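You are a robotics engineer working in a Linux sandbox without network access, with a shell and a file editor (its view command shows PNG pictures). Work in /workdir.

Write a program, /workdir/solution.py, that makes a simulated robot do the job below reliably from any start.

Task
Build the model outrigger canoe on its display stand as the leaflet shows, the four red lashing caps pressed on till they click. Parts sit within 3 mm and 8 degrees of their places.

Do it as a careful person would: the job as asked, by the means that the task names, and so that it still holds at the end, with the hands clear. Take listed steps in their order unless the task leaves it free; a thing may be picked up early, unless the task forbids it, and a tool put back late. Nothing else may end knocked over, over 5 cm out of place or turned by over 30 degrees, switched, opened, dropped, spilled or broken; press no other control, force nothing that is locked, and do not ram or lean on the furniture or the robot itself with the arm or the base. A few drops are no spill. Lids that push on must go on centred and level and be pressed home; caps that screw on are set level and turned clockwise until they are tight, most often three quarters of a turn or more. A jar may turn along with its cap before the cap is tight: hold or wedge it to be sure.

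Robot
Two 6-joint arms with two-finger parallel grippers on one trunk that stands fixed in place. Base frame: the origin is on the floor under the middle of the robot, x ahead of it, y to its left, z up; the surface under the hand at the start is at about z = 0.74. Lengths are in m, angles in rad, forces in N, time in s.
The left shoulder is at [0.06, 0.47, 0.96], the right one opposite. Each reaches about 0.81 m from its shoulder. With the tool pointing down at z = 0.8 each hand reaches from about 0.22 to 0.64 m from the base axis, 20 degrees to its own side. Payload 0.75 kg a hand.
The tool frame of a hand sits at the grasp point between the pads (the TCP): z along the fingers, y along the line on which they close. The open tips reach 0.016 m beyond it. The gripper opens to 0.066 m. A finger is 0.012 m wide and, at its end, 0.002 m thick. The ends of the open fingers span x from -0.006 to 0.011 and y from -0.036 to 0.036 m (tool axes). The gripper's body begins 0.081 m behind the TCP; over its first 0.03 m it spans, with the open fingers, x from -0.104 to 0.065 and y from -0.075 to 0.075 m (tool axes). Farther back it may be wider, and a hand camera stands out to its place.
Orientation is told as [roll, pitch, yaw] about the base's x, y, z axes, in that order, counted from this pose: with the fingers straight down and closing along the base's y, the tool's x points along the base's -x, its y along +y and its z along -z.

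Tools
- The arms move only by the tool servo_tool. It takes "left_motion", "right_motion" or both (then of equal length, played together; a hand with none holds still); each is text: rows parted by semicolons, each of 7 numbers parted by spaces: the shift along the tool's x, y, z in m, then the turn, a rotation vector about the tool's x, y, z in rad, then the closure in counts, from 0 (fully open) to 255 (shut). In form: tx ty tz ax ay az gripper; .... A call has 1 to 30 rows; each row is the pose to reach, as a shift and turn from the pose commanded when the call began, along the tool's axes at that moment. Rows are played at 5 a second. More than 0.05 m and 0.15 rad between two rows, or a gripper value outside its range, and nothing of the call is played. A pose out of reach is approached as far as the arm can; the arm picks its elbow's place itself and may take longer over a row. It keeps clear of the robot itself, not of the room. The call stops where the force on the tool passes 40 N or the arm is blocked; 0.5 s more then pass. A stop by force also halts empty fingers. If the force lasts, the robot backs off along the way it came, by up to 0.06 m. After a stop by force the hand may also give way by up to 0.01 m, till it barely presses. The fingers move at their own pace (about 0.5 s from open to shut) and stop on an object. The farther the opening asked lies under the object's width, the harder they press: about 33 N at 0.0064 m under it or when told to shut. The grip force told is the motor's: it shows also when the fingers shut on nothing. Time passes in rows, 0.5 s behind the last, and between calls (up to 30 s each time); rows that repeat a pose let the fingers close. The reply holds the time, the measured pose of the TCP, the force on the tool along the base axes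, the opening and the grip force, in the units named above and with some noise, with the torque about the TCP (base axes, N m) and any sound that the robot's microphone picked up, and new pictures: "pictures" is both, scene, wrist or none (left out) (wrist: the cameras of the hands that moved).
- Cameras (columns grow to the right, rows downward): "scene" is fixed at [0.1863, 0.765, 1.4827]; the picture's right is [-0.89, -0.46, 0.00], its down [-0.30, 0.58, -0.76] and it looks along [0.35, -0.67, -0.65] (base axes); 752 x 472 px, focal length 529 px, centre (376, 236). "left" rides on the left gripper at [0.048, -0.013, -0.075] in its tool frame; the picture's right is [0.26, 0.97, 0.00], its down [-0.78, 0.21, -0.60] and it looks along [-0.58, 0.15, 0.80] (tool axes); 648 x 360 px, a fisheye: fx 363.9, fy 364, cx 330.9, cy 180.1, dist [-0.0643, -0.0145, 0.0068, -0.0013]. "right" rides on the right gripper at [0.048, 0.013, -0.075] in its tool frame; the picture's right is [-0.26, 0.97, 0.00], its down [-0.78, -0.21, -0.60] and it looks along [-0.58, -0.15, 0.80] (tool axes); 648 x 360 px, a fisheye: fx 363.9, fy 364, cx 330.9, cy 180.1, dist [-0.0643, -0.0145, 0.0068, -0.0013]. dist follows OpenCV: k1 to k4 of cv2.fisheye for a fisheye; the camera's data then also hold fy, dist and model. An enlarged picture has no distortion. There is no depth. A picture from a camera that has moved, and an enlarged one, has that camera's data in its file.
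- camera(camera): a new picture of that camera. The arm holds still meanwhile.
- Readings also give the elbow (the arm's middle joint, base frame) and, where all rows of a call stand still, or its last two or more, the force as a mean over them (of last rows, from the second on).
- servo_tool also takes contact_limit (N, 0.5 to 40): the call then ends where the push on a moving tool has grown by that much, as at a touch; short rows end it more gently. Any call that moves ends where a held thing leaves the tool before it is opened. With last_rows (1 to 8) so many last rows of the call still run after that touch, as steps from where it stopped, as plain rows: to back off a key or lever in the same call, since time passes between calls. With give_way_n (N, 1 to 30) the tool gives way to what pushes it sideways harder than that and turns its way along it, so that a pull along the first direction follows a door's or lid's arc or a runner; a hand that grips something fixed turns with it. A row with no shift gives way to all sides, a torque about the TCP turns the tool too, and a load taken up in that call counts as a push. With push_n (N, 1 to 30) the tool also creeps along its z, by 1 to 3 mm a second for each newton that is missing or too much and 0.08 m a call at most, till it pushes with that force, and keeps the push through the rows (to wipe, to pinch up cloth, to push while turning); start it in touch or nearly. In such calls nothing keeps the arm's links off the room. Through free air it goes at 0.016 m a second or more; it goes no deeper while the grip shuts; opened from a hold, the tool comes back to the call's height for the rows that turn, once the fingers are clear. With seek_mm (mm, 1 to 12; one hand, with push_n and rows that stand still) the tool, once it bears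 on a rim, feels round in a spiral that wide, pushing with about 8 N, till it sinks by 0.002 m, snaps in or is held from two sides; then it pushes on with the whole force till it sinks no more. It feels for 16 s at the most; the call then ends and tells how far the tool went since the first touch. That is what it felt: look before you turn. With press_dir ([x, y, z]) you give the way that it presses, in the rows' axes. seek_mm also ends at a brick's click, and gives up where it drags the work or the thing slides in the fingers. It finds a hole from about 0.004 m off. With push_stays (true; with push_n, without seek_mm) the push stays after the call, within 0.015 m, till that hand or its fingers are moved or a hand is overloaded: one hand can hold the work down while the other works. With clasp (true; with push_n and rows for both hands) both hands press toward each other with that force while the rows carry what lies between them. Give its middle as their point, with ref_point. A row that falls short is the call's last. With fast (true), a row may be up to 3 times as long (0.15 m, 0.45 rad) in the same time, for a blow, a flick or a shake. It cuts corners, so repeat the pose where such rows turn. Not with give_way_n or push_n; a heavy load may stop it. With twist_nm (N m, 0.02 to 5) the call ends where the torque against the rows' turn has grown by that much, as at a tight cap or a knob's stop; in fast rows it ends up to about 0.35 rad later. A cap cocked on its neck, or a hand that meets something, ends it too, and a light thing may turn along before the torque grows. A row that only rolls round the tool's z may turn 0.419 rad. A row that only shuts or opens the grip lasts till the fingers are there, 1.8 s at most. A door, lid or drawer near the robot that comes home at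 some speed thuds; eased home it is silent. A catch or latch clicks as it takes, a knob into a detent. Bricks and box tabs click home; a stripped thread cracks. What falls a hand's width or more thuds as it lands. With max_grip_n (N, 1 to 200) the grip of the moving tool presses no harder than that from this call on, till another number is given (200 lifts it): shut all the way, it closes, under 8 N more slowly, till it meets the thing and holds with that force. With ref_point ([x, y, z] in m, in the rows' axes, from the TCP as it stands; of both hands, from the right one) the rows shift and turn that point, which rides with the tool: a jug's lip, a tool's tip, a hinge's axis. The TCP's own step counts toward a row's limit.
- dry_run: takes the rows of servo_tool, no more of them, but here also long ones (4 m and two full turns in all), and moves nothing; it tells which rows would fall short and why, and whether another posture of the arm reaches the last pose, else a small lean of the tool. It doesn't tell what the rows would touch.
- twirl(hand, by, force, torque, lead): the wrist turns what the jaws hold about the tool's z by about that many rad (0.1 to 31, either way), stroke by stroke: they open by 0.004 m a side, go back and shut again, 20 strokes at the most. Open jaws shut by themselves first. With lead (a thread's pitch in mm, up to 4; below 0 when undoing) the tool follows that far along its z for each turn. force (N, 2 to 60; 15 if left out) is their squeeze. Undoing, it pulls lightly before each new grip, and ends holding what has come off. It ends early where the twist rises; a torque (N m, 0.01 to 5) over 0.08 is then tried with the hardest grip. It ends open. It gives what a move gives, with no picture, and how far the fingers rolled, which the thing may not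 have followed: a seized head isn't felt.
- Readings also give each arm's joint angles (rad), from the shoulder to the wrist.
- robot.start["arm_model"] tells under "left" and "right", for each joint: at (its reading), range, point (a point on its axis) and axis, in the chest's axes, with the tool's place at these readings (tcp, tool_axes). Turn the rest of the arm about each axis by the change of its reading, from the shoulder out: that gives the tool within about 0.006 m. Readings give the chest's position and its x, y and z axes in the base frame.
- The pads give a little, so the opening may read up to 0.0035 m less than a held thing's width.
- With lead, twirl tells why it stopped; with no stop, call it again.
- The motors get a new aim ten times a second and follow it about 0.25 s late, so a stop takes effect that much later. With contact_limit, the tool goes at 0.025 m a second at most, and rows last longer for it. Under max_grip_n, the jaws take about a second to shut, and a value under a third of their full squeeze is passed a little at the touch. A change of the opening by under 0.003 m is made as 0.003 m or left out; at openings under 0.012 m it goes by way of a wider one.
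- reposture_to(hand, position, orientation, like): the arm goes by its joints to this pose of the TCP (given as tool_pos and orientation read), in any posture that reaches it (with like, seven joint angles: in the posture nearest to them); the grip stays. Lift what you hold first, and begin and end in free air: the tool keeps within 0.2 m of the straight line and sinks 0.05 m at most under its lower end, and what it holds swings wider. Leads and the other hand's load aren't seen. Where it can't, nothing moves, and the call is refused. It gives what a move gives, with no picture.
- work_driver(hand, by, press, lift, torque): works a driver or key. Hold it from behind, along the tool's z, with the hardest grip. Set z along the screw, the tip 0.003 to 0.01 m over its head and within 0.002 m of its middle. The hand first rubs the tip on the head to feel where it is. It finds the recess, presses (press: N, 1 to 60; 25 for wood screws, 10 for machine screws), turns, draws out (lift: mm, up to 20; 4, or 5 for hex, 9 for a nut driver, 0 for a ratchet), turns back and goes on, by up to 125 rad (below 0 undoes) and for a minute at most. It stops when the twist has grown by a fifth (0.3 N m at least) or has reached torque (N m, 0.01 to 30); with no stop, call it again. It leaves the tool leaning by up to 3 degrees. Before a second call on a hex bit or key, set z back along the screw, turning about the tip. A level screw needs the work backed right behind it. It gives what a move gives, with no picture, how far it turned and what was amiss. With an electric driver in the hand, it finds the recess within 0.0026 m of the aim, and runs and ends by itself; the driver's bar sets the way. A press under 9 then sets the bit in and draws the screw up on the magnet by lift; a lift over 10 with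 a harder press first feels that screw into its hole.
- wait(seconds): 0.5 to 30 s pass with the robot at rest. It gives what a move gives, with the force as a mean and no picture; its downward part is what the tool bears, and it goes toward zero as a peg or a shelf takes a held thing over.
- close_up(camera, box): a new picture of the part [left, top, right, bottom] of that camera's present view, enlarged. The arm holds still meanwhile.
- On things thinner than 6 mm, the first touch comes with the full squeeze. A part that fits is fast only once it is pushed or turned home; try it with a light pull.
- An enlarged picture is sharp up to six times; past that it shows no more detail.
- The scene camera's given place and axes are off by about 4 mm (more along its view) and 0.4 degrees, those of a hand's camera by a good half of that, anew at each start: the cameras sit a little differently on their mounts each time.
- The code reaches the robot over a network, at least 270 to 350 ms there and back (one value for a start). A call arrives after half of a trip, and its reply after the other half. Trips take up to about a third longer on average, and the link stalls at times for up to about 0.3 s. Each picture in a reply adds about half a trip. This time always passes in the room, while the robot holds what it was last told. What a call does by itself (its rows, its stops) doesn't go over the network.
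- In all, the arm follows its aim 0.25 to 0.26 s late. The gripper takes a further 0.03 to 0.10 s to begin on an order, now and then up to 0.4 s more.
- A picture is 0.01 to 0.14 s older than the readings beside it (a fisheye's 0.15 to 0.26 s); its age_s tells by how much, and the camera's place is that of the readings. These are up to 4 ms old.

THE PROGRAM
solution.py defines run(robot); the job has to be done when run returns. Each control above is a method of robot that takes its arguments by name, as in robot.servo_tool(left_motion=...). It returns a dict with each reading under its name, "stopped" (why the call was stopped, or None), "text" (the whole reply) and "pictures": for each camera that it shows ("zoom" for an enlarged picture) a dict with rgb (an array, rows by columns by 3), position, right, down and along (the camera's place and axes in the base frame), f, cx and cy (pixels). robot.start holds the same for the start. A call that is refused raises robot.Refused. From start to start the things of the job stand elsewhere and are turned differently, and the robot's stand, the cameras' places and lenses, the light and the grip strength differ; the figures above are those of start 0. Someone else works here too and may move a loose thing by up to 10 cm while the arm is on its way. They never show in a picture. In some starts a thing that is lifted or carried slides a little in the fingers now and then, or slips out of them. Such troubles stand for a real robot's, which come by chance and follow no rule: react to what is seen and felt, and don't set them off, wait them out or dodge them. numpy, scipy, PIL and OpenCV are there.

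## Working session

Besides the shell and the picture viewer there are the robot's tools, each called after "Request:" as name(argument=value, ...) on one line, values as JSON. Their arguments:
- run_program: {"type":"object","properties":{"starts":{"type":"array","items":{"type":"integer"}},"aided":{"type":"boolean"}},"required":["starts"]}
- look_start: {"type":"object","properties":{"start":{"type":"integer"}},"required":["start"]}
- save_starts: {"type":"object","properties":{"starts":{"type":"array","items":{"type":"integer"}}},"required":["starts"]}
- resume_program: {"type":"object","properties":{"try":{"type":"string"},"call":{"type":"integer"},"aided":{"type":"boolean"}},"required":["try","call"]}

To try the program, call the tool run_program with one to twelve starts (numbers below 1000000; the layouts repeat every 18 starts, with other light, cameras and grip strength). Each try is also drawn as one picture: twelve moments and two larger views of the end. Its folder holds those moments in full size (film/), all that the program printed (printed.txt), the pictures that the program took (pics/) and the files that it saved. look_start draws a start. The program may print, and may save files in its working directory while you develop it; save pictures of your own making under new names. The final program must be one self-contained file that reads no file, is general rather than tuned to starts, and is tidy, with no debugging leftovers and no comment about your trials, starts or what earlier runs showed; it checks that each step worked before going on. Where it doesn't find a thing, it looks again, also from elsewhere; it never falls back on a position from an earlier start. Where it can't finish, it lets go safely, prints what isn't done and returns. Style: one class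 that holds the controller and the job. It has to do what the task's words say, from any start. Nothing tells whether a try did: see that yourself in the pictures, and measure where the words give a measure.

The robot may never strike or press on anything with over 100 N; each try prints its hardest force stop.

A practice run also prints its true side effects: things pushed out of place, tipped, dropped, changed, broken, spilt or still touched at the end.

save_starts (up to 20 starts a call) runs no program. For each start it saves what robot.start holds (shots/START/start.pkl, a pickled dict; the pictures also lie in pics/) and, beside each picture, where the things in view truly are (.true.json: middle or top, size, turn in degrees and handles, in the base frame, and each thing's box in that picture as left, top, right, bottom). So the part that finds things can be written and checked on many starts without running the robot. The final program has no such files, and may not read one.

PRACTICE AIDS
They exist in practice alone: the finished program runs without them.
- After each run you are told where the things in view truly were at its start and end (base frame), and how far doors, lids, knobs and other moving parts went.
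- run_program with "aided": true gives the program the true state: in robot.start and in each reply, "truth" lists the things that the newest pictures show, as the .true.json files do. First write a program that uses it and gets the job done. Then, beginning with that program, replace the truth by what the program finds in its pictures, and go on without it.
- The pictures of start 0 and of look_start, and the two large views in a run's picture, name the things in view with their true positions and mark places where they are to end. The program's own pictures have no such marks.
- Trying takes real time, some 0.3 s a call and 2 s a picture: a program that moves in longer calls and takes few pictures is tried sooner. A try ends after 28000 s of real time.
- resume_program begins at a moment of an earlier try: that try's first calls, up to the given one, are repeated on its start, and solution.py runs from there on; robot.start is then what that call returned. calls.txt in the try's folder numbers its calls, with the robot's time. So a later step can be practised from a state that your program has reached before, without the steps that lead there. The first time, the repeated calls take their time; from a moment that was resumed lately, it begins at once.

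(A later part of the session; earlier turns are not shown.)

```bash
cd /workdir/src; cat core.py
```

```text
from kit import *


class Setback(Exception):
    """A step did not go as planned."""


class Core:
    def __init__(self, robot):
        self.robot, self.reading = robot, robot.start
        self.covariance, self.things, self.arms, self.nodes = np.zeros((0, 0)), [], {}, []
        self.random, self.steps = np.random.default_rng(0), leaflet()
        self.scene = self.camera("scene", None, camera_frame(robot.start["pictures"]["scene"]), spread([4, 4, 7], 0.007))
        for hand in HANDS:
            arm = self.arms[hand] = Record(
                hand=hand, base=self.node(None, frame(p=SHOULDER[hand]), spread([5, 5, 2], 0.006)),
                offset=np.zeros(6), offset_at=self.reserve(np.diag([0.02, 0.012, 0.015, 0.05, 0.04, 0.03]) ** 2),
                wobble=np.zeros(6), wobble_at=self.reserve(np.diag(WOBBLE) ** 2),
                aim=None, closure=0, lag=LAG.copy(), seen_from=self.joints(hand), load=None)
            mount = inverse(self.read_tool(hand)) @ camera_frame(robot.start["pictures"][hand])
            arm.camera = self.camera(hand, arm, mount, spread([1.8, 1.8, 2.8], 0.004))

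    # -------------------------------------------------------------- where things are
    # One Kalman filter holds the errors of the arms and cameras and the pose of every thing.

    def reserve(self, covariance):
        first = len(self.covariance)
        self.covariance = np.pad(self.covariance, (0, 6))
        self.covariance[first:, first:] = covariance
        return slice(first, first + 6)

    def node(self, parent, T, covariance, **fields):
        self.nodes.append(Record(parent=parent, T=T, at=self.reserve(covariance), **fields))
        return self.nodes[-1]

    def camera(self, name, parent, T, covariance):
        picture = self.robot.start["pictures"][name]
        return self.node(parent, T, covariance, name=name, size=np.array(np.shape(picture["rgb"])[1::-1]),
                         focal=np.array([picture["f"], picture.get("fy", picture["f"])]),
                         centre=np.array([picture["cx"], picture["cy"]]), dist=picture.get("dist") if parent else None)

    def add(self, name, form=None):
        self.things.append(self.node(None, np.eye(4), np.zeros((6, 6)), kind=name, form=form or KINDS[name].form, found=False, step=None))
        return self.things[-1]

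    def the(self, name):
        return next(thing for thing in self.things if thing.kind == name)

    def read_tool(self, hand):
        R = Rotation.from_euler("xyz", self.reading[hand + "_orientation"]).as_matrix() @ DOWN
        return frame(R, self.reading[hand + "_tool_pos"])

    def joints(self, hand):
        return joints_for(hand, self.read_tool(hand))

    def frames(self, hand, q):
        """Where the joints and the tool truly are when the joints read q."""
        arm = self.arms[hand]
        return arm.base.T @ frame(p=-SHOULDER[hand]) @ links(hand, q + arm.offset + arm.wobble)

    def solve(self, hand, T):
        """What the joints read when the tool truly is at T."""
        arm = self.arms[hand]
        return joints_for(hand, shifted(inverse(arm.base.T) @ T, SHOULDER[hand])) - arm.offset - arm.wobble

    def tool(self, hand):
        return self.frames(hand, self.joints(hand))[-1]

    def opening(self, hand):
        return self.reading[hand + "_grip_width"]

    def pose(self, node):
        """The pose in the base frame of an arm's tool, a camera or a thing."""
        if node is None:
            return np.eye(4)
        return self.tool(node.hand) if hasattr(node, "hand") else self.pose(node.parent) @ node.T

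    def middle(self, thing):
        return apply(self.pose(thing), thing.form.centre)

    def sensitivity(self, node):
        """The node's twist, in its own frame, per change of the filter's state."""
        J = np.zeros((6, len(self.covariance)))
        if hasattr(node, "hand"):
            J[:, node.offset_at] = J[:, node.wobble_at] = jacobian(node.hand, self.joints(node.hand) + node.offset)
            J[:, node.base.at] = adjoint(inverse(self.pose(node)) @ node.base.T)
        elif node is not None:
            J = adjoint(inverse(node.T)) @ self.sensitivity(node.parent)
            if node.at:
                J[:, node.at] += np.eye(6)
        return J

    def nudge(self, change):
        for arm in self.arms.values():
            arm.offset, arm.wobble = arm.offset + change[arm.offset_at], arm.wobble + change[arm.wobble_at]
        for node in self.nodes:
            node.T = node.T @ twist(change[node.at])

    def remember(self):
        keys = "T", "parent", "found", "offset", "wobble"
        return [(node, {key: vars(node)[key] for key in keys if key in vars(node)}) for node in (*self.nodes, *self.arms.values())], self.covariance.copy()

    def restore(self, memory):
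        for node, values in memory[0]:
            vars(node).update(values)
        self.covariance = memory[1].copy()

    def loosen(self, thing, shift, turn, about=None):
        """Adds doubt about a thing's pose: in mm and rad along the base axes, or the axes of the frame about."""
        A = adjoint(inverse(self.pose(thing)) @ (frame(p=self.middle(thing)) if about is None else about))
        self.covariance[thing.at, thing.at] += A @ spread(shift, turn) @ A.T

    def put(self, thing, parent, T):
        """Sets a thing's pose on its parent, forgetting what was known of it."""
        thing.parent, thing.T, thing.found = parent, T, True
        self.covariance[thing.at] = self.covariance[:, thing.at] = 0

    def attach(self, thing, parent):
        """Lets a thing ride on another parent from now on."""
        T = inverse(self.pose(parent)) @ self.pose(thing)
        F = np.eye(len(self.covariance))
        F[thing.at] = self.sensitivity(thing) - adjoint(inverse(T)) @ self.sensitivity(parent)
        thing.parent, thing.T, self.covariance = parent, T, F @ self.covariance @ F.T

    def age(self, arm):
        """The part of the joints' errors that depends on the posture changes as the arm moves."""
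        q = self.joints(arm.hand)
        keep, arm.seen_from = math.exp(-0.01 - norm(q - arm.seen_from) / 1.5), q
        arm.wobble = arm.wobble * keep
        self.covariance[arm.wobble_at] *= keep
        self.covariance[:, arm.wobble_at] *= keep
        self.covariance[arm.wobble_at, arm.wobble_at] += np.diag(WOBBLE) ** 2 * (1 - keep**2)

    # -------------------------------------------------------------- seeing

    def photograph(self, camera, points, margin=0.008):
        """An enlarged picture around these points."""
        for arm in self.arms.values():
            self.age(arm)
        local = apply(inverse(self.pose(camera)), np.atleast_2d(points))
        off = np.minimum(np.arccos(unit(local)[:, 2]), 1.1)
        bent = np.tan(off) if camera.dist is None else off * np.polyval([*camera.dist[::-1], 1], off**2)
        pixels = unit(local[:, :2]) * bent[:, None] * camera.focal + camera.centre
        middle = np.clip((pixels.min(0) + pixels.max(0)) / 2, 12, camera.size - 12)
        halves = np.abs(pixels - middle).max(0) + margin * camera.focal / norm(local, axis=1).min()
        if camera.dist is None:
            halves = camera.size * np.clip((halves / camera.size).max(), 0.06, 0.5)
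            middle = np.clip(middle, halves, camera.size - halves)
        else:
            half = np.clip(halves.max(), 36, 250)
            middle[0] = np.clip(middle[0], half, camera.size[0] - half)
            halves = np.minimum(half, np.minimum(middle, camera.size - middle))
        reply = self.robot.close_up(camera=camera.name, box=[int(round(x)) for x in (*(middle - halves), *(middle + halves))])
        view = make_view(reply["pictures"]["zoom"])
        view.camera = camera
        return view

    def fingers(self, arm):
        """The two fingers, as things that ride on the arm."""
        return [Record(kind=None, form=form, parent=arm, T=frame(p=Y * side * self.opening(arm.hand) / 2), at=None) for side, form in FINGERS.items()]

    def bodies(self, eye):
        """All that can stand in the way of a camera: the thing, its shape, its pose and a margin."""
        found = [(thing, thing.form, self.pose(thing), 0.0) for thing in self.things if thing.found]
        for hand, arm in self.arms.items():
            frames = self.frames(hand, self.joints(hand))
            found += [("finger", finger.form, frames[-1] @ finger.T, 0.8 * MM) for finger in self.fingers(arm)]
            if eye is not arm.camera:
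                found += [("arm", BODY[hand], frames[-1], 0.0), *[("arm", form, frames[i], 0.0) for i, form in LIMBS.items()]]
        return found

    def covers(self, view):
        """The bodies in the view, with their poses in the camera's frame."""
        back = inverse(self.pose(view.camera))
        corner = math.atan(norm(np.maximum(np.abs(view.centre), np.abs(view.size - view.centre))) / view.f)
        found = [(thing, form, back @ T, grow) for thing, form, T, grow in self.bodies(view.camera)]
        return [item for item, p in zip(found, [apply(T, form.centre) for _, form, T, _ in found])
                if norm(p) < item[1].radius or math.acos(p[2] / norm(p)) < corner + math.asin(item[1].radius / norm(p))]

    def outlines(self, view, things, count=300):
        back, covers = inverse(self.pose(view.camera)), self.covers(view)
        lines = []
        for thing in things:
            T = back @ self.pose(thing)
            way = unit(apply(T, thing.form.centre))
            near = [(form, W, grow) for other, form, W, grow in covers if other is not thing and (thing.kind or other != "finger")
                    and norm(np.cross(apply(W, form.centre), way)) < form.radius + 1.5 * thing.form.radius]
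            lines.append(outline(view, thing.form, T, near, count))
            lines[-1].T = T
        return lines

    def seen_sensitivity(self, view, things, lines):
        camera = self.sensitivity(view.camera)
        return np.vstack([adjoint(line.T) @ self.sensitivity(thing) - camera for thing, line in zip(things, lines)])

    def align(self, view, things):
        """Lays the things' outlines on the view's edges and updates the filter.

        Gives the share of each thing's outline that is matched, or NaN for one that is out of sight.
        """
        total, size = np.zeros(len(self.covariance)), 6 * len(things)
        blocks = [slice(i, i + 6) for i in range(0, size, 6)]
        for share in (1, 0.08):
            lines = self.outlines(view, things, 150)
            if sum(len(line.points) for line in lines) < 15:
                return np.full(len(things), np.nan)
            J = self.seen_sensitivity(view, things, lines)
            S = J @ self.covariance @ J.T
            motion = np.concatenate([pixel_motion(view, line.points) @ np.eye(size)[block] for line, block in zip(lines, blocks)])
            change = hunt(view, *[np.concatenate([vars(line)[key] for line in lines]) for key in ("pixels", "normals")], motion, S * share)
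            if not change.any():
                break
            step = self.covariance @ J.T @ np.linalg.solve(S + 1e-12 * np.eye(size), change)
            self.nudge(step)
            total += step
        for reach, width in ((9, 4), (5, 2.2), (4, 1.4)):
            lines = self.outlines(view, things)
            J = self.seen_sensitivity(view, things, lines)
            S, change, found = J @ self.covariance @ J.T, np.zeros(size), []
            for thing, line, block in zip(things, lines, blocks):
                A = adjoint(line.T @ frame(p=thing.form.centre))
                doubt = 0.12 if thing.kind else 0.3
                S[block, block] += A @ spread(doubt, doubt * MM / thing.form.radius) @ A.T
                if len(line.points) > 9:
                    rows = np.einsum("ni,nij->nj", line.normals, pixel_motion(view, line.points))
                    found.append((block, rows, crossings(view, line.pixels, line.normals, reach), 0.25 * MM * view.f / line.points[:, 2]))
            for _ in range(3):
                information, pull, scores = np.zeros((size, size)), np.zeros(size), np.full(len(things), np.nan)
                for block, rows, (offsets, strengths), blur in found:
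                    offset, trust = nearest_crossing(offsets, strengths, rows @ change[block], np.hypot(width, 0.7 * blur)[:, None])
                    weighted = rows.T * trust / (4 + 4 * blur**2)
                    information[block, block], pull[block] = weighted @ rows, weighted @ offset
                    scores[block.start // 6] = trust.mean()
                gain = np.linalg.inv(np.eye(size) + information @ S)
                weights = gain @ (pull + information @ J @ total)
                change = S @ weights - J @ total
            step = self.covariance @ J.T @ weights - total
            self.nudge(step)
            total += step
        K = self.covariance @ J.T
        self.covariance = self.covariance - K @ gain @ information @ K.T
        self.covariance = (self.covariance + self.covariance.T) / 2
        return scores

    # -------------------------------------------------------------- keeping clear

    def rides_on(self, thing, carrier):
        return thing is carrier or getattr(thing, "parent", None) is not None and self.rides_on(thing.parent, carrier)

    def cloud(self, without=()):
        """Points on all the things that are neither held nor among or upon those in without."""
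        return np.concatenate([np.zeros((0, 3))] + [
            apply(self.pose(thing), thing.form.skin) for thing in self.things
            if thing.found and not any(self.rides_on(thing, carrier) for carrier in (*without, *self.arms.values()))])

    def arm_cloud(self, hand, q, opening, load=None):
        """Points on an arm and on its load (a shape and its pose in the hand)."""
        frames = self.frames(hand, q)
        return np.concatenate([apply(frames[-1], gripper_points(hand, opening)), apply(frames[2], LIMBS[2].skin[::12]),
                               *([apply(frames[-1] @ load[1], load[0].skin)] if load else [])])

    def load(self, hand):
        held = self.arms[hand].load
        return held and (held.form, held.T)

    def obstacles(self, hand, without=()):
        other = OTHER[hand]
        held = self.arms[other].load
        load = None if any(held is thing for thing in without) else self.load(other)
        return np.concatenate([self.cloud(without), self.arm_cloud(other, self.joints(other), self.opening(other), load)])

    def clearance(self, hand, q, points, opening, load=None, floor=TABLE):
        """The gap between the arm with its load and the points or the table."""
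        frames = self.frames(hand, q)
        tool = frames[-1]
        local = (points - tool[:3, 3]) @ tool[:3, :3]
        gap = min(tip_height(tool, opening) + 6 * MM - floor, body_height(hand, tool) - 4 * MM - floor, gripper_gap(hand, local, opening))
        elbow, way = frames[2][:3, 3], frames[2][:3, 2]
        high = points[points[:, 2] > min(frames[4][2, 3], elbow[2]) - 0.08] - elbow
        if len(high):
            gap = min(gap, norm(high - np.clip(high @ way, 0, FOREARM)[:, None] * way, axis=1).min() - 0.038)
        if load:
            form, T = load
            local = apply(inverse(T), local)
            local = local[((local > form.corners.min(0) - 0.03) & (local < form.corners.max(0) + 0.03)).all(1)]
            if len(local):
                gap = min(gap, (form.hull[:, :3] @ local.T + form.hull[:, 3:]).max(0).min())
            gap = min(gap, apply(tool @ T, form.corners)[:, 2].min() - floor)
        return gap

    def route(self, hand, goal, opening):
        """Joint waypoints from where the arm is to the goal, clear of everything."""
        start, points, load = self.joints(hand), self.obstacles(hand), self.load(hand)
        ends = [(q, self.clearance(hand, q, points, opening, load)) for q in (start, goal)]
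        sweep, known = load[0].radius if load else 0, {}

        def length(a, b):
            return norm((a - b) * [0.6, 0.6, 0.45, 0.25 + sweep, 0.25 + sweep, 0.12 + sweep])

        def free(a, b, margin):
            key = a.tobytes(), b.tobytes(), margin
            if key not in known:
                known[key] = all(
                    self.clearance(hand, q, points, opening, load) > min(margin, *[gap - 1.5 * MM + 0.1 * length(q, end) for end, gap in ends])
                    for q in self.random.permutation(np.linspace(a, b, int(length(a, b) / 0.015) + 2)))
            return known[key]

        def exits(q):
            T = self.frames(hand, q)[-1]
            inward = unit((SHOULDER[hand] - T[:3, 3]) * [1, 1, 0])
            ways = [Z * 0.04, -T[:3, 2] * 0.06, Z * 0.1, -T[:3, 2] * 0.13, Z * 0.1 + inward * 0.04, Z * 0.2 + inward * 0.1]
            return [q] + [p for p in (self.solve(hand, shifted(T, way)) for way in ways) if leeway(p) > -0.03]

        scatter = self.random.normal(size=(40, 6)) * [0.3, 0.35, 0.3, 0.2, 0.3, 0.3] * np.linspace(0.4, 1.4, 40)[:, None]
        middles = [[]] + [[q] for q in (start + goal) / 2 + scatter - [0, 0.3, 0, 0, 0, 0] if leeway(q) > 0]
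        paths = [[start, a, *middle, b, goal] for a, b, middle in itertools.product(exits(start), exits(goal), middles)]
        paths.sort(key=lambda path: sum(map(length, path, path[1:])) + 0.1 * len(path))
        for margin in (20 * MM, 8 * MM):
            for path in paths:
                if all(free(a, b, margin) for a, b in zip([path[0], path[-2], *path[1:-2]], [path[1], path[-1], *path[2:-1]])):
                    return [b for a, b in zip(path, path[1:]) if b is not a]
        raise Setback("no free way for the %s hand" % hand)

    # -------------------------------------------------------------- moving

    def lag(self, arm, q, way):
        """How far the joints stay off their aims after turning this way; a joint that is to rest gets the middle."""
        lag = arm.lag * self.lag_scale(q)
        return lag.mean(0) + (lag[1] - lag[0]) / 2 * np.clip(way / 1.2e-3, -1, 1)

    @staticmethod
    def lag_scale(q):
        scale = np.ones((2, 6))
        scale[0, 1] = max(0.3, (UPPER_ARM[0] * math.cos(q[1]) + UPPER_ARM[2] * math.sin(q[1]) + FOREARM * math.sin(q[1] + q[2])) / 0.5)
        return scale

    def send(self, hand, aims, **options):
        """Plays these aims for the tool, one a row; a stop is a setback."""
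        arm, rows = self.arms[hand], []
        for aim in aims:
            last = rows[-1] if rows else arm.aim
            count = int(max(norm(aim[:3, 3] - last[:3, 3]) / 0.048, angle(aim, last) / 0.145)) + 1
            rows += [between(last, aim, i / count) for i in range(1, count + 1)]
        for first in range(0, len(rows), 30):
            back, part = inverse(arm.aim), rows[first:first + 30]
            text = "; ".join(" ".join("%.6f" % x for x in untwist(back @ row)) + " %d" % arm.closure for row in part)
            self.reading = self.robot.servo_tool(**{hand + "_motion": text}, **options)
            arm.aim = part[-1]
            if self.reading["stopped"] or any("out of reach" in key for key in self.reading):
                arm.aim = self.read_tool(hand)
                raise Setback("the %s hand was stopped: %s" % (hand, self.reading["stopped"] or "out of reach"))

    def play(self, hand, path, speed=0.2, learn=True, **options):
        """Runs the arm through joint waypoints, aiming ahead of each joint by its lag."""
        arm, start, aims = self.arms[hand], self.joints(hand), []
        for a, b in zip([start, *path], path):
            count = int(norm((b - a) * [0.6, 0.5, 0.4, 0.2, 0.2, 0.2]) / (0.2 * speed)) + 1
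            aims += [q - self.lag(arm, q, b - a) for q in np.linspace(a, b, count + 1)[0 if count > 1 and not aims else 1:]]
        aims = np.clip(aims, JOINT_RANGE[0] - 0.06, JOINT_RANGE[1] + 0.025)
        self.send(hand, [tool_at(hand, q) for q in aims], **options)
        if learn and len(path) == 1:
            q, way = self.joints(hand), path[-1] - start
            behind, side = (q - aims[-1]) / self.lag_scale(q), (way > 0).astype(int)
            for joint in np.nonzero((np.abs(way) > 5e-3) & (np.abs(way) < 0.15))[0]:
                arm.lag[side[joint], joint] += 0.15 * np.clip(behind[side[joint], joint] - arm.lag[side[joint], joint], -0.01, 0.01)

    def travel(self, hand, T, opening=None, speed=0.25):
        """Goes to T around all that is in the way, setting the fingers to the opening meanwhile."""
        goal = self.solve(hand, T)
        if leeway(goal) < -0.04:
            raise Setback("out of the %s hand's reach" % hand)
        path = self.route(hand, goal, max(opening or 0, self.opening(hand)))
        if opening is not None:
            self.arms[hand].closure = int(np.interp(opening, *CLOSURES))
        self.play(hand, path, speed)

    def slide(self, hand, T, speed=0.06, **options):
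        """Moves the tool to T on a straight line."""
        start = self.tool(hand)
        count = int(max(norm(T[:3, 3] - start[:3, 3]) / 0.035, angle(T, start) / 0.2)) + 1
        self.play(hand, [self.solve(hand, between(start, T, i / count)) for i in range(1, count + 1)], speed, **options)

    def grip(self, hand, opening, **options):
        arm = self.arms[hand]
        arm.closure = int(np.interp(opening, *CLOSURES))
        self.send(hand, [arm.aim] * 2, **options)

    def anchor(self, hand, q):
        """Goes to q by the joints, which also makes the arm's aim known."""
        aim = tool_at(hand, q)
        orientation = Rotation.from_matrix(aim[:3, :3] @ DOWN).as_euler("xyz")
        self.reading = self.robot.reposture_to(hand=hand, position=aim[:3, 3].tolist(), orientation=orientation.tolist())
        self.arms[hand].aim = aim
```

```bash
cd /workdir/src; cat hands.py
```

```text
from core import *

REST = {hand: frame(DOWN, [0.24, 0.42 * SIDE[hand], 1.05]) for hand in HANDS}


class Hands(Core):
    # -------------------------------------------------------------- looking

    def look(self, camera, things, points=None, margin=0.012):
        """Photographs the points, or else the things, and fits the things to the picture."""
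        if points is None:
            points = np.concatenate([apply(self.pose(thing), thing.form.corners) for thing in things])
        return self.align(self.photograph(camera, points, margin), things)

    def viewpoint(self, hand, points, distances, busy=(), across=None, without=()):
        """A pose from which the hand's camera sees the points, apart from the busy points and not along the way across."""
        arm, centre, now = self.arms[hand], np.mean(points, 0), self.joints(hand)
        ahead, options = apply(arm.camera.T, unit(np.array([0, -0.25, 1]))) - arm.camera.T[:3, 3], []
        for yaw, pitch, roll, distance in self.random.uniform([-2.4, -1.0, -0.6, distances[0]], [2.4, 0.9, 0.6, distances[1]], (500, 4)):
            R = rotation(Z * (yaw - 0.5 * SIDE[hand])) @ rotation(Y * pitch) @ rotation(X * roll) @ DOWN
            eye = centre - R @ ahead * distance
            options.append((frame(R, eye - R @ arm.camera.T[:3, 3]), eye))
        here = self.pose(arm.camera)
        if unit(apply(inverse(here), centre)) @ unit([0, -0.2, 1]) > 0.9 and distances[0] * 0.8 < norm(here[:3, 3] - centre) < distances[1] * 1.1:
            options.append((self.tool(hand), here[:3, 3]))
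        rated = []
        for T, eye in options:
            q, ray = self.solve(hand, T), unit(centre - eye)
            if leeway(q) > 0.1 and T[0, 3] > 0.16 and ray[2] < -0.25:
                cost = norm(centre - eye) / distances[1] + 0.1 * norm(q - now) + (0 if across is None else 2 * (ray @ across) ** 2)
                rated.append((cost + max(0, 0.3 - leeway(q)), T, q, eye))
        bodies = [(form, W) for thing, form, W, _ in self.bodies(arm.camera)
                  if not any(thing is t for t in without) and not (thing == "finger" and norm(W[:3, 3] - self.tool(hand)[:3, 3]) < 0.04)]
        solid, best = self.obstacles(hand), (np.inf, None)
        for cost, T, q, eye in sorted(rated, key=lambda option: option[0]):
            if cost >= best[0]:
                break
            if self.clearance(hand, q, solid, self.opening(hand), self.load(hand)) > 0.025 and (
                    not len(busy) or self.clearance(hand, q, busy, WIDEST) > 0.028):
                shown = unhidden(points - eye, np.arange(len(points)), [(form, shifted(W, -eye), -1 * MM) for form, W in bodies])
                best = min(best, (cost + 3 * (1 - len(shown) / len(points)), T), key=lambda option: option[0])
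        return best[1]

    # -------------------------------------------------------------- choosing grasps

    def goal(self, step):
        """Where a step's part belongs, given where the parts that hold it are."""
        frames = [self.pose(host.thing) @ inverse(host.T) @ step.T for host in step.hosts]
        points = np.array([apply(W, point) for W, point in zip(frames, step.points)])
        R = frames[0][:3, :3]
        if len(points) == 2:
            R = swing(R @ unit(step.points[1] - step.points[0]), unit(points[1] - points[0])) @ R
        return frame(R, points.mean(0) - R @ step.points.mean(0))

    def awkwardness(self, hand, T, width, lift=0.04):
        """A cost for the hand to stand at each T, go up by lift and back off, minding only its joints and the table."""
        room = leeway(self.solve(hand, T))
        free = (room > 0.03) & (tip_height(T, spread_for(width)) > TABLE) & (body_height(hand, T) > TABLE + 7 * MM)
        near = T[free]
        free[free] = np.minimum(*[leeway(self.solve(hand, shifted(near, way))) for way in (Z * lift, near[..., :3, 2] * -0.045)]) > 0
        return np.where(free, 3 * np.maximum(0, 0.3 - room) + 0.5 * np.arccos(np.clip(-T[..., 2, 2], -1, 1)) ** 2, np.inf)

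    def tightness(self, hand, T, width, points):
        """A cost for how near the points the hand comes at T and on its way in."""
        gap = self.clearance(hand, self.solve(hand, T), points, spread_for(width), floor=0)
        if gap < 2.5 * MM or self.clearance(hand, self.solve(hand, T @ frame(p=Z * -0.045)), points, spread_for(width), floor=0) < 4 * MM:
            return np.inf
        return max(0, 1 - gap / (8 * MM))

    def stances(self, name, W, hand, points, lift=0.04):
        """For each grasp of a part at W, the least cost, and the turn of the part that has it."""
        spec = KINDS[name]
        points = points[norm(points - apply(W, spec.form.centre), axis=1) < spec.form.radius + 0.33]
        tools = raised(W @ spec.tools, spec.widths)
        rough = self.awkwardness(hand, tools, spec.widths, lift)
        costs, turns = np.full(len(tools), np.inf), np.zeros(len(tools), int)
        for i, grasp in enumerate(spec.grasps):
            for j in np.argsort(rough[i]):
                if rough[i, j] >= costs[i] - 0.1:
                    break
                costs[i], turns[i] = min((costs[i], turns[i]), (rough[i, j] + self.tightness(hand, tools[i, j], grasp.width, points), j))
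        return costs, turns

    @staticmethod
    def leverage(step):
        """For each grasp, a cost for being beside the part's weight and far from its joints."""
        spec = KINDS[step.kind]
        return np.array([norm((g.point - spec.weight_at)[:2]) / 0.06 + norm(g.point - step.points.mean(0)) / 0.15 for g in spec.grasps])

    def free_spots(self, thing, points, keep_out=np.zeros((0, 3))):
        """Poses in which the part could be put down on the table, with a cost for each."""
        spec, (near, far, right, left) = KINDS[thing.kind], self.table
        low = cKDTree(np.concatenate([points[::3], keep_out[::3]])[:, :2])
        upright = spec.rests[0][2, 2] > 0.999
        poses = np.array([placed(x, y, TABLE / MM, yaw) @ rest for rest in spec.rests[:2] + spec.rests[:1]
                          for x, y, yaw in self.random.uniform([near / MM, right / MM, 0], [far / MM, left / MM, 7], (700, 3))])
        outline = thinned(spec.form.skin, 40) @ poses[:, :2, :3].transpose(0, 2, 1) + poses[:, None, :2, 3]
        room = np.minimum(low.query(outline, distance_upper_bound=0.06)[0].min(1), 0.06)
        inside = ((outline > [near + 0.025, right]) & (outline < [far, left])).all((1, 2))
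        costs = (0.06 - room) / 0.04 + (poses[:, 2, 2] < 0.999) * 1.5 * upright
        return poses[inside & (room > 0.018)], costs[inside & (room > 0.018)]

    def pair_gap(self, spec, hand, mine, theirs):
        """The gap between the two grippers when they hold one part, the grasps given by their flat indices."""
        key = (mine, theirs)[::SIDE[hand]]
        if key not in spec.gaps:
            (A, a), (B, b) = [(spec.tools.reshape(-1, 4, 4)[i], spread_for(spec.widths[i // len(spec.turns), 0])) for i in key]
            spec.gaps[key] = -1 if A[:3, 2] @ B[:3, 2] > 0.55 or norm(apply(A, PAD) - apply(B, PAD)) < 0.018 else min(
                gripper_gap("left", apply(inverse(A) @ B, gripper_points("right", b, 5)), a),
                gripper_gap("right", apply(inverse(B) @ A, gripper_points("left", a, 5)), b))
        return spec.gaps[key]

    def plan(self, thing, finish, changes=2):
        """The cheapest way to end up holding a part, given the cost of finishing with each hand and grasp.

        Gives the cost and the first hold: hand, grasp, turn of the part, and the change of grasp that follows, if any.
        """
        spec, points, held = KINDS[thing.kind], self.cloud([thing]), getattr(thing.parent, "hand", None)
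        count, turns = len(spec.grasps), len(spec.turns)
        if held:
            start = {hand: (np.where((np.arange(count) == self.nearest_grasp(thing)[0]) & (hand == held), 0, np.inf), np.zeros(count, int)) for hand in HANDS}
        else:
            start = {hand: self.stances(thing.kind, self.pose(thing), hand, points) for hand in HANDS}
        values, nexts, stops = finish, {hand: [None] * count for hand in HANDS}, None
        for depth in range(changes + 1):
            cost, hand, i = min((cost, hand, i) for hand in HANDS for i, cost in enumerate(start[hand][0] + values[hand]))
            if cost < 3 * (depth + 1) or depth == changes or all(np.isinf(costs).all() for costs, _ in start.values()):
                return cost, Record(hand=hand, grasp=spec.grasps[i], turn=spec.turns[start[hand][1][i]], change=nexts[hand][i])
            stops = stops or self.stops(thing, points)
            better = {hand: values[hand].copy() for hand in HANDS}
            for hand in HANDS:
                for change in (self.relay, self.handover):
                    for i, cost, how in change(spec, hand, stops, values, points):
                        if cost < better[hand][i]:
                            better[hand][i], nexts[hand][i] = cost, how
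            values = better

    def stops(self, thing, points):
        """Poses on the table and in the air in which a part could change its grasp, with each hand's cost of each grasp there."""
        spec = KINDS[thing.kind]
        spots, costs = self.free_spots(thing, points)
        some = np.argsort(costs + 4 * np.abs(spots[:, 1, 3]) + self.random.uniform(0, 1.5, len(costs)))[:40 if len(spec.turns) > 2 else 160]
        air = np.array([frame(R, centre - R @ spec.weight_at) for R, centre in zip(
            Rotation.random(250, self.random).as_matrix(), self.random.uniform([0.27, -0.07, 0.93], [0.4, 0.07, 1.04], (250, 3)))])
        solid = cKDTree(points)
        air = air[[len(spec.turns) <= 2 and solid.query(apply(W, thinned(spec.form.skin, 40)))[0].min() > 0.05
                   and apply(W, spec.form.corners)[:, 2].min() > TABLE + 0.05 for W in air]]
        table = {hand: self.awkwardness(hand, raised(spots[some, None, None] @ spec.tools, spec.widths), spec.widths) for hand in HANDS}
        aloft = {hand: 0.3 * self.awkwardness(hand, air[:, None, None] @ spec.tools, spec.widths, 0) for hand in HANDS}
        return Record(spots=spots[some], spot_costs=costs[some], table=table, air=air, aloft=aloft)

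    def relay(self, spec, hand, stops, values, points):
        """For each of the hand's grasps, the best place to put the part down and take it anew."""
        def checked(hand, costs, spot):
            """The least of the costs (by grasp and turn) at a spot that has room for the hand."""
            for flat in np.argsort(costs, axis=None)[:6]:
                i, j = divmod(flat, costs.shape[1])
                if np.isfinite(costs[i, j]):
                    width = spec.grasps[i].width
                    cost = costs[i, j] + self.tightness(hand, raised(stops.spots[spot] @ spec.tools[i, j], width), width, points[::2])
                    if np.isfinite(cost):
                        return cost, j
            return np.inf, 0

        onward = stops.spot_costs + [min(checked(other, stops.table[other][spot] + values[other][:, None], spot)[0] for other in HANDS)
                                     for spot in range(len(stops.spots))]
        totals = stops.table[hand] + onward[:, None, None] + 2
        for i in range(len(spec.grasps)):
            for spot in np.argsort(totals[:, i].min(1))[:4]:
                cost, j = checked(hand, np.where(np.arange(len(spec.grasps))[:, None] == i, totals[spot], np.inf), spot)
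                if np.isfinite(cost):
                    yield i, cost, Record(T=stops.spots[spot] @ spec.turns[j], taker=None)
                    break

    def handover(self, spec, hand, stops, values, points):
        """For each of the hand's grasps, the best pose and grasp in which the other hand takes the part over."""
        other, turns = OTHER[hand], len(spec.turns)
        if not len(stops.air):
            return
        takes = (stops.aloft[other] + values[other][:, None]).reshape(len(stops.air), -1)
        takers = [j for j in np.argsort(takes.min(0))[:70] if np.isfinite(takes[:, j].min())]
        for i in range(len(spec.grasps) if takers else 0):
            totals, best = stops.aloft[hand][:, i, :1] + takes[:, takers] + 2, (np.inf, None)
            for k in np.argsort(totals.min(0))[:30]:
                stop = totals[:, k].argmin()
                if totals[stop, k] >= best[0]:
                    break
                gap = self.pair_gap(spec, hand, i * turns, takers[k])
                cost = totals[stop, k] + 2 * max(0, 1 - gap / (16 * MM))
                if gap > 7 * MM and cost < best[0]:
                    best = cost, Record(T=stops.air[stop], taker=spec.grasps[takers[k] // turns], turn=spec.turns[takers[k] % turns])
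            yield i, *best

    def nearest_grasp(self, thing):
        """The indices of the grasp and turn that come closest to how a part is held."""
        spec = KINDS[thing.kind]
        off = thing.T @ spec.tools
        misses = norm(off[..., :3, :3] @ PAD + off[..., :3, 3] - PAD, axis=-1) / 0.02 + norm(off[..., :3, :3] - np.eye(3), axis=(-2, -1))
        return np.unravel_index(misses.argmin(), misses.shape)

    # -------------------------------------------------------------- taking and letting go

    def rename(self, thing, turn):
        """Gives a symmetric part the frame that is turned by turn."""
        A = adjoint(inverse(turn))
        thing.T = thing.T @ turn
        self.covariance[thing.at] = A @ self.covariance[thing.at]
        self.covariance[:, thing.at] = self.covariance[:, thing.at] @ A.T

    def settle(self, hand, T, point, within, tries=4, speed=0.05):
        """Goes to T and corrects till the point (in the tool's frame) is within these mm along the base axes."""
        for _ in range(tries):
            miss = apply(self.tool(hand), point) - apply(T, point)
            if norm(miss / (np.array(within) * MM)) < 1 and angle(self.tool(hand), T) < 0.012:
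                return
            self.slide(hand, T, speed)

    def make_room(self, hand, poses, load=None):
        """Sends the other hand to its rest if it is in the way of these poses."""
        other = OTHER[hand]
        points = self.arm_cloud(other, self.joints(other), self.opening(other), self.load(other))
        if any(self.clearance(hand, self.solve(hand, T), points, WIDEST, load, floor=0) < 0.028 for T in poses):
            self.travel(other, REST[other])

    def pick(self, thing, hand, grasp):
        arm, opening = self.arms[hand], spread_for(grasp.width)

        def stance(back):
            return raised(self.pose(thing) @ grasp.T, grasp.width) @ frame(p=-Z * back)

        giver = getattr(thing.parent, "hand", None)
        if not giver:
            self.make_room(hand, [stance(0), stance(0.045)])
        wide = self.clearance(hand, self.solve(hand, stance(0.045)), self.obstacles(hand), WIDEST) > 8 * MM
        self.travel(hand, stance(0.045), WIDEST if wide else opening)
        self.sighted(arm.camera, thing)
        arm.closure = int(np.interp(opening, *CLOSURES))
        self.slide(hand, stance(0.02))
        self.sighted(arm.camera, thing, apply(self.pose(thing), grasp.point), fingers=True)
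        self.slide(hand, stance(0))
        self.settle(hand, stance(0), PAD, [1.6, 1.6, 1.6], 3)
        self.grip(hand, 0)
        if not -5 * MM < self.opening(hand) - grasp.width < 2.5 * MM or self.opening(hand) < 1 * MM:
            raise Setback("the fingers closed to %.1f mm on the %s" % (self.opening(hand) / MM, thing.kind))
        self.attach(thing, arm)
        if giver:
            self.open_and_leave(giver)
        arm.load, arm.grasp = thing, grasp
        point, closing = apply(thing.T, grasp.point), thing.T[:3, :3] @ grasp.T[:3, 1]
        R = swing(closing, Y)
        thing.T = frame(R, point * [1, 0, 1] - R @ point) @ thing.T
        self.loosen(thing, [0.7, 0.7, 0.5], [0.015, 0.025, 0.015], self.tool(hand) @ frame(p=PAD))

    def sighted(self, camera, thing, point=None, fingers=False):
        things = [thing, *(self.fingers(camera.parent) if fingers else [])]
        points = None if point is None else [point, *[apply(self.pose(finger), PAD) for finger in things[1:]]]
        if self.look(camera, things, points, 0.02 if point is None else min(0.045, 0.012 + thing.form.radius))[0] < 0.4:
            raise Setback("the %s is not where it was" % thing.kind)

    def open_and_leave(self, hand):
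        arm = self.arms[hand]
        arm.load = None
        self.grip(hand, spread_for(arm.grasp.width))
        self.slide(hand, self.tool(hand) @ frame(p=-Z * 0.045), 0.1)

    def release(self, hand, parent):
        thing = self.arms[hand].load
        self.attach(thing, parent)
        self.loosen(thing, [0.7, 0.7, 1.5], 0.02)
        self.open_and_leave(hand)

    def carry(self, hand, W):
        """Takes the held part to the pose W."""
        T = W @ inverse(self.arms[hand].load.T)
        self.make_room(hand, [T, shifted(T, Z * 0.04), shifted(T, Z * -0.03)], self.load(hand))
        self.travel(hand, T)

    def put_down(self, hand, W):
        thing = self.arms[hand].load
        self.carry(hand, shifted(W, Z * 0.025))
        self.loosen(thing, 1, 0.04)
        self.sighted(self.arms[hand].camera, thing)
        for height in (0.006, -0.001):
            self.slide(hand, shifted(W, Z * height) @ inverse(thing.T), 0.04, learn=height > 0)
        self.release(hand, None)
        self.lay(thing, 2, 0.05)
        self.sighted(self.arms[hand].camera, thing)

    def lay(self, thing, shift, turn, about=None):
        """Takes it that a thing has come to rest on the table, near its present pose."""
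        spec, W = KINDS[thing.kind], self.pose(thing)
        rest = max((rest @ turn for rest in spec.rests for turn in spec.turns), key=lambda rest: rest[2, :3] @ W[2, :3])
        yaw = heading(frame(swing(W[:3, :3] @ rest[2, :3], Z) @ W[:3, :3] @ rest[:3, :3].T))
        self.put(thing, None, frame(rotation(Z * yaw), [*apply(W, spec.weight_at)[:2], TABLE]) @ rest)
        self.loosen(thing, [shift, shift, 0.2], [0.002, 0.002, turn], about)

    def fetch(self, thing, finish):
        """Gets hold of a part, changing the grasp as often as it takes; gives the hand."""
        for changes in (2, 2, 1, 1, 0):
            cost, hold = self.plan(thing, finish, changes)
            if np.isinf(cost):
                break
            if hasattr(thing.parent, "hand"):
                self.rename(thing, KINDS[thing.kind].turns[self.nearest_grasp(thing)[1]])
            else:
                self.rename(thing, hold.turn)
                self.pick(thing, hold.hand, hold.grasp)
                self.slide(hold.hand, shifted(self.tool(hold.hand), Z * 0.035))
            if not hold.change:
                return hold.hand
            if hold.change.taker:
                self.carry(hold.hand, hold.change.T)
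                self.rename(thing, hold.change.turn)
                self.loosen(thing, 1, 0.04)
                self.pick(thing, OTHER[hold.hand], hold.change.taker)
                self.slide(hold.hand, self.tool(hold.hand) @ frame(p=-Z * 0.03), 0.1)
                self.travel(hold.hand, REST[hold.hand])
            else:
                self.put_down(hold.hand, hold.change.T)
        raise Setback("no way to take the %s to its place" % thing.kind)

    def finishing(self, step, thing):
        points = self.cloud([thing])
        return {hand: 1.5 * self.stances(step.kind, self.goal(step), hand, points, step.depth + 0.02)[0] + self.leverage(step) for hand in HANDS}
```

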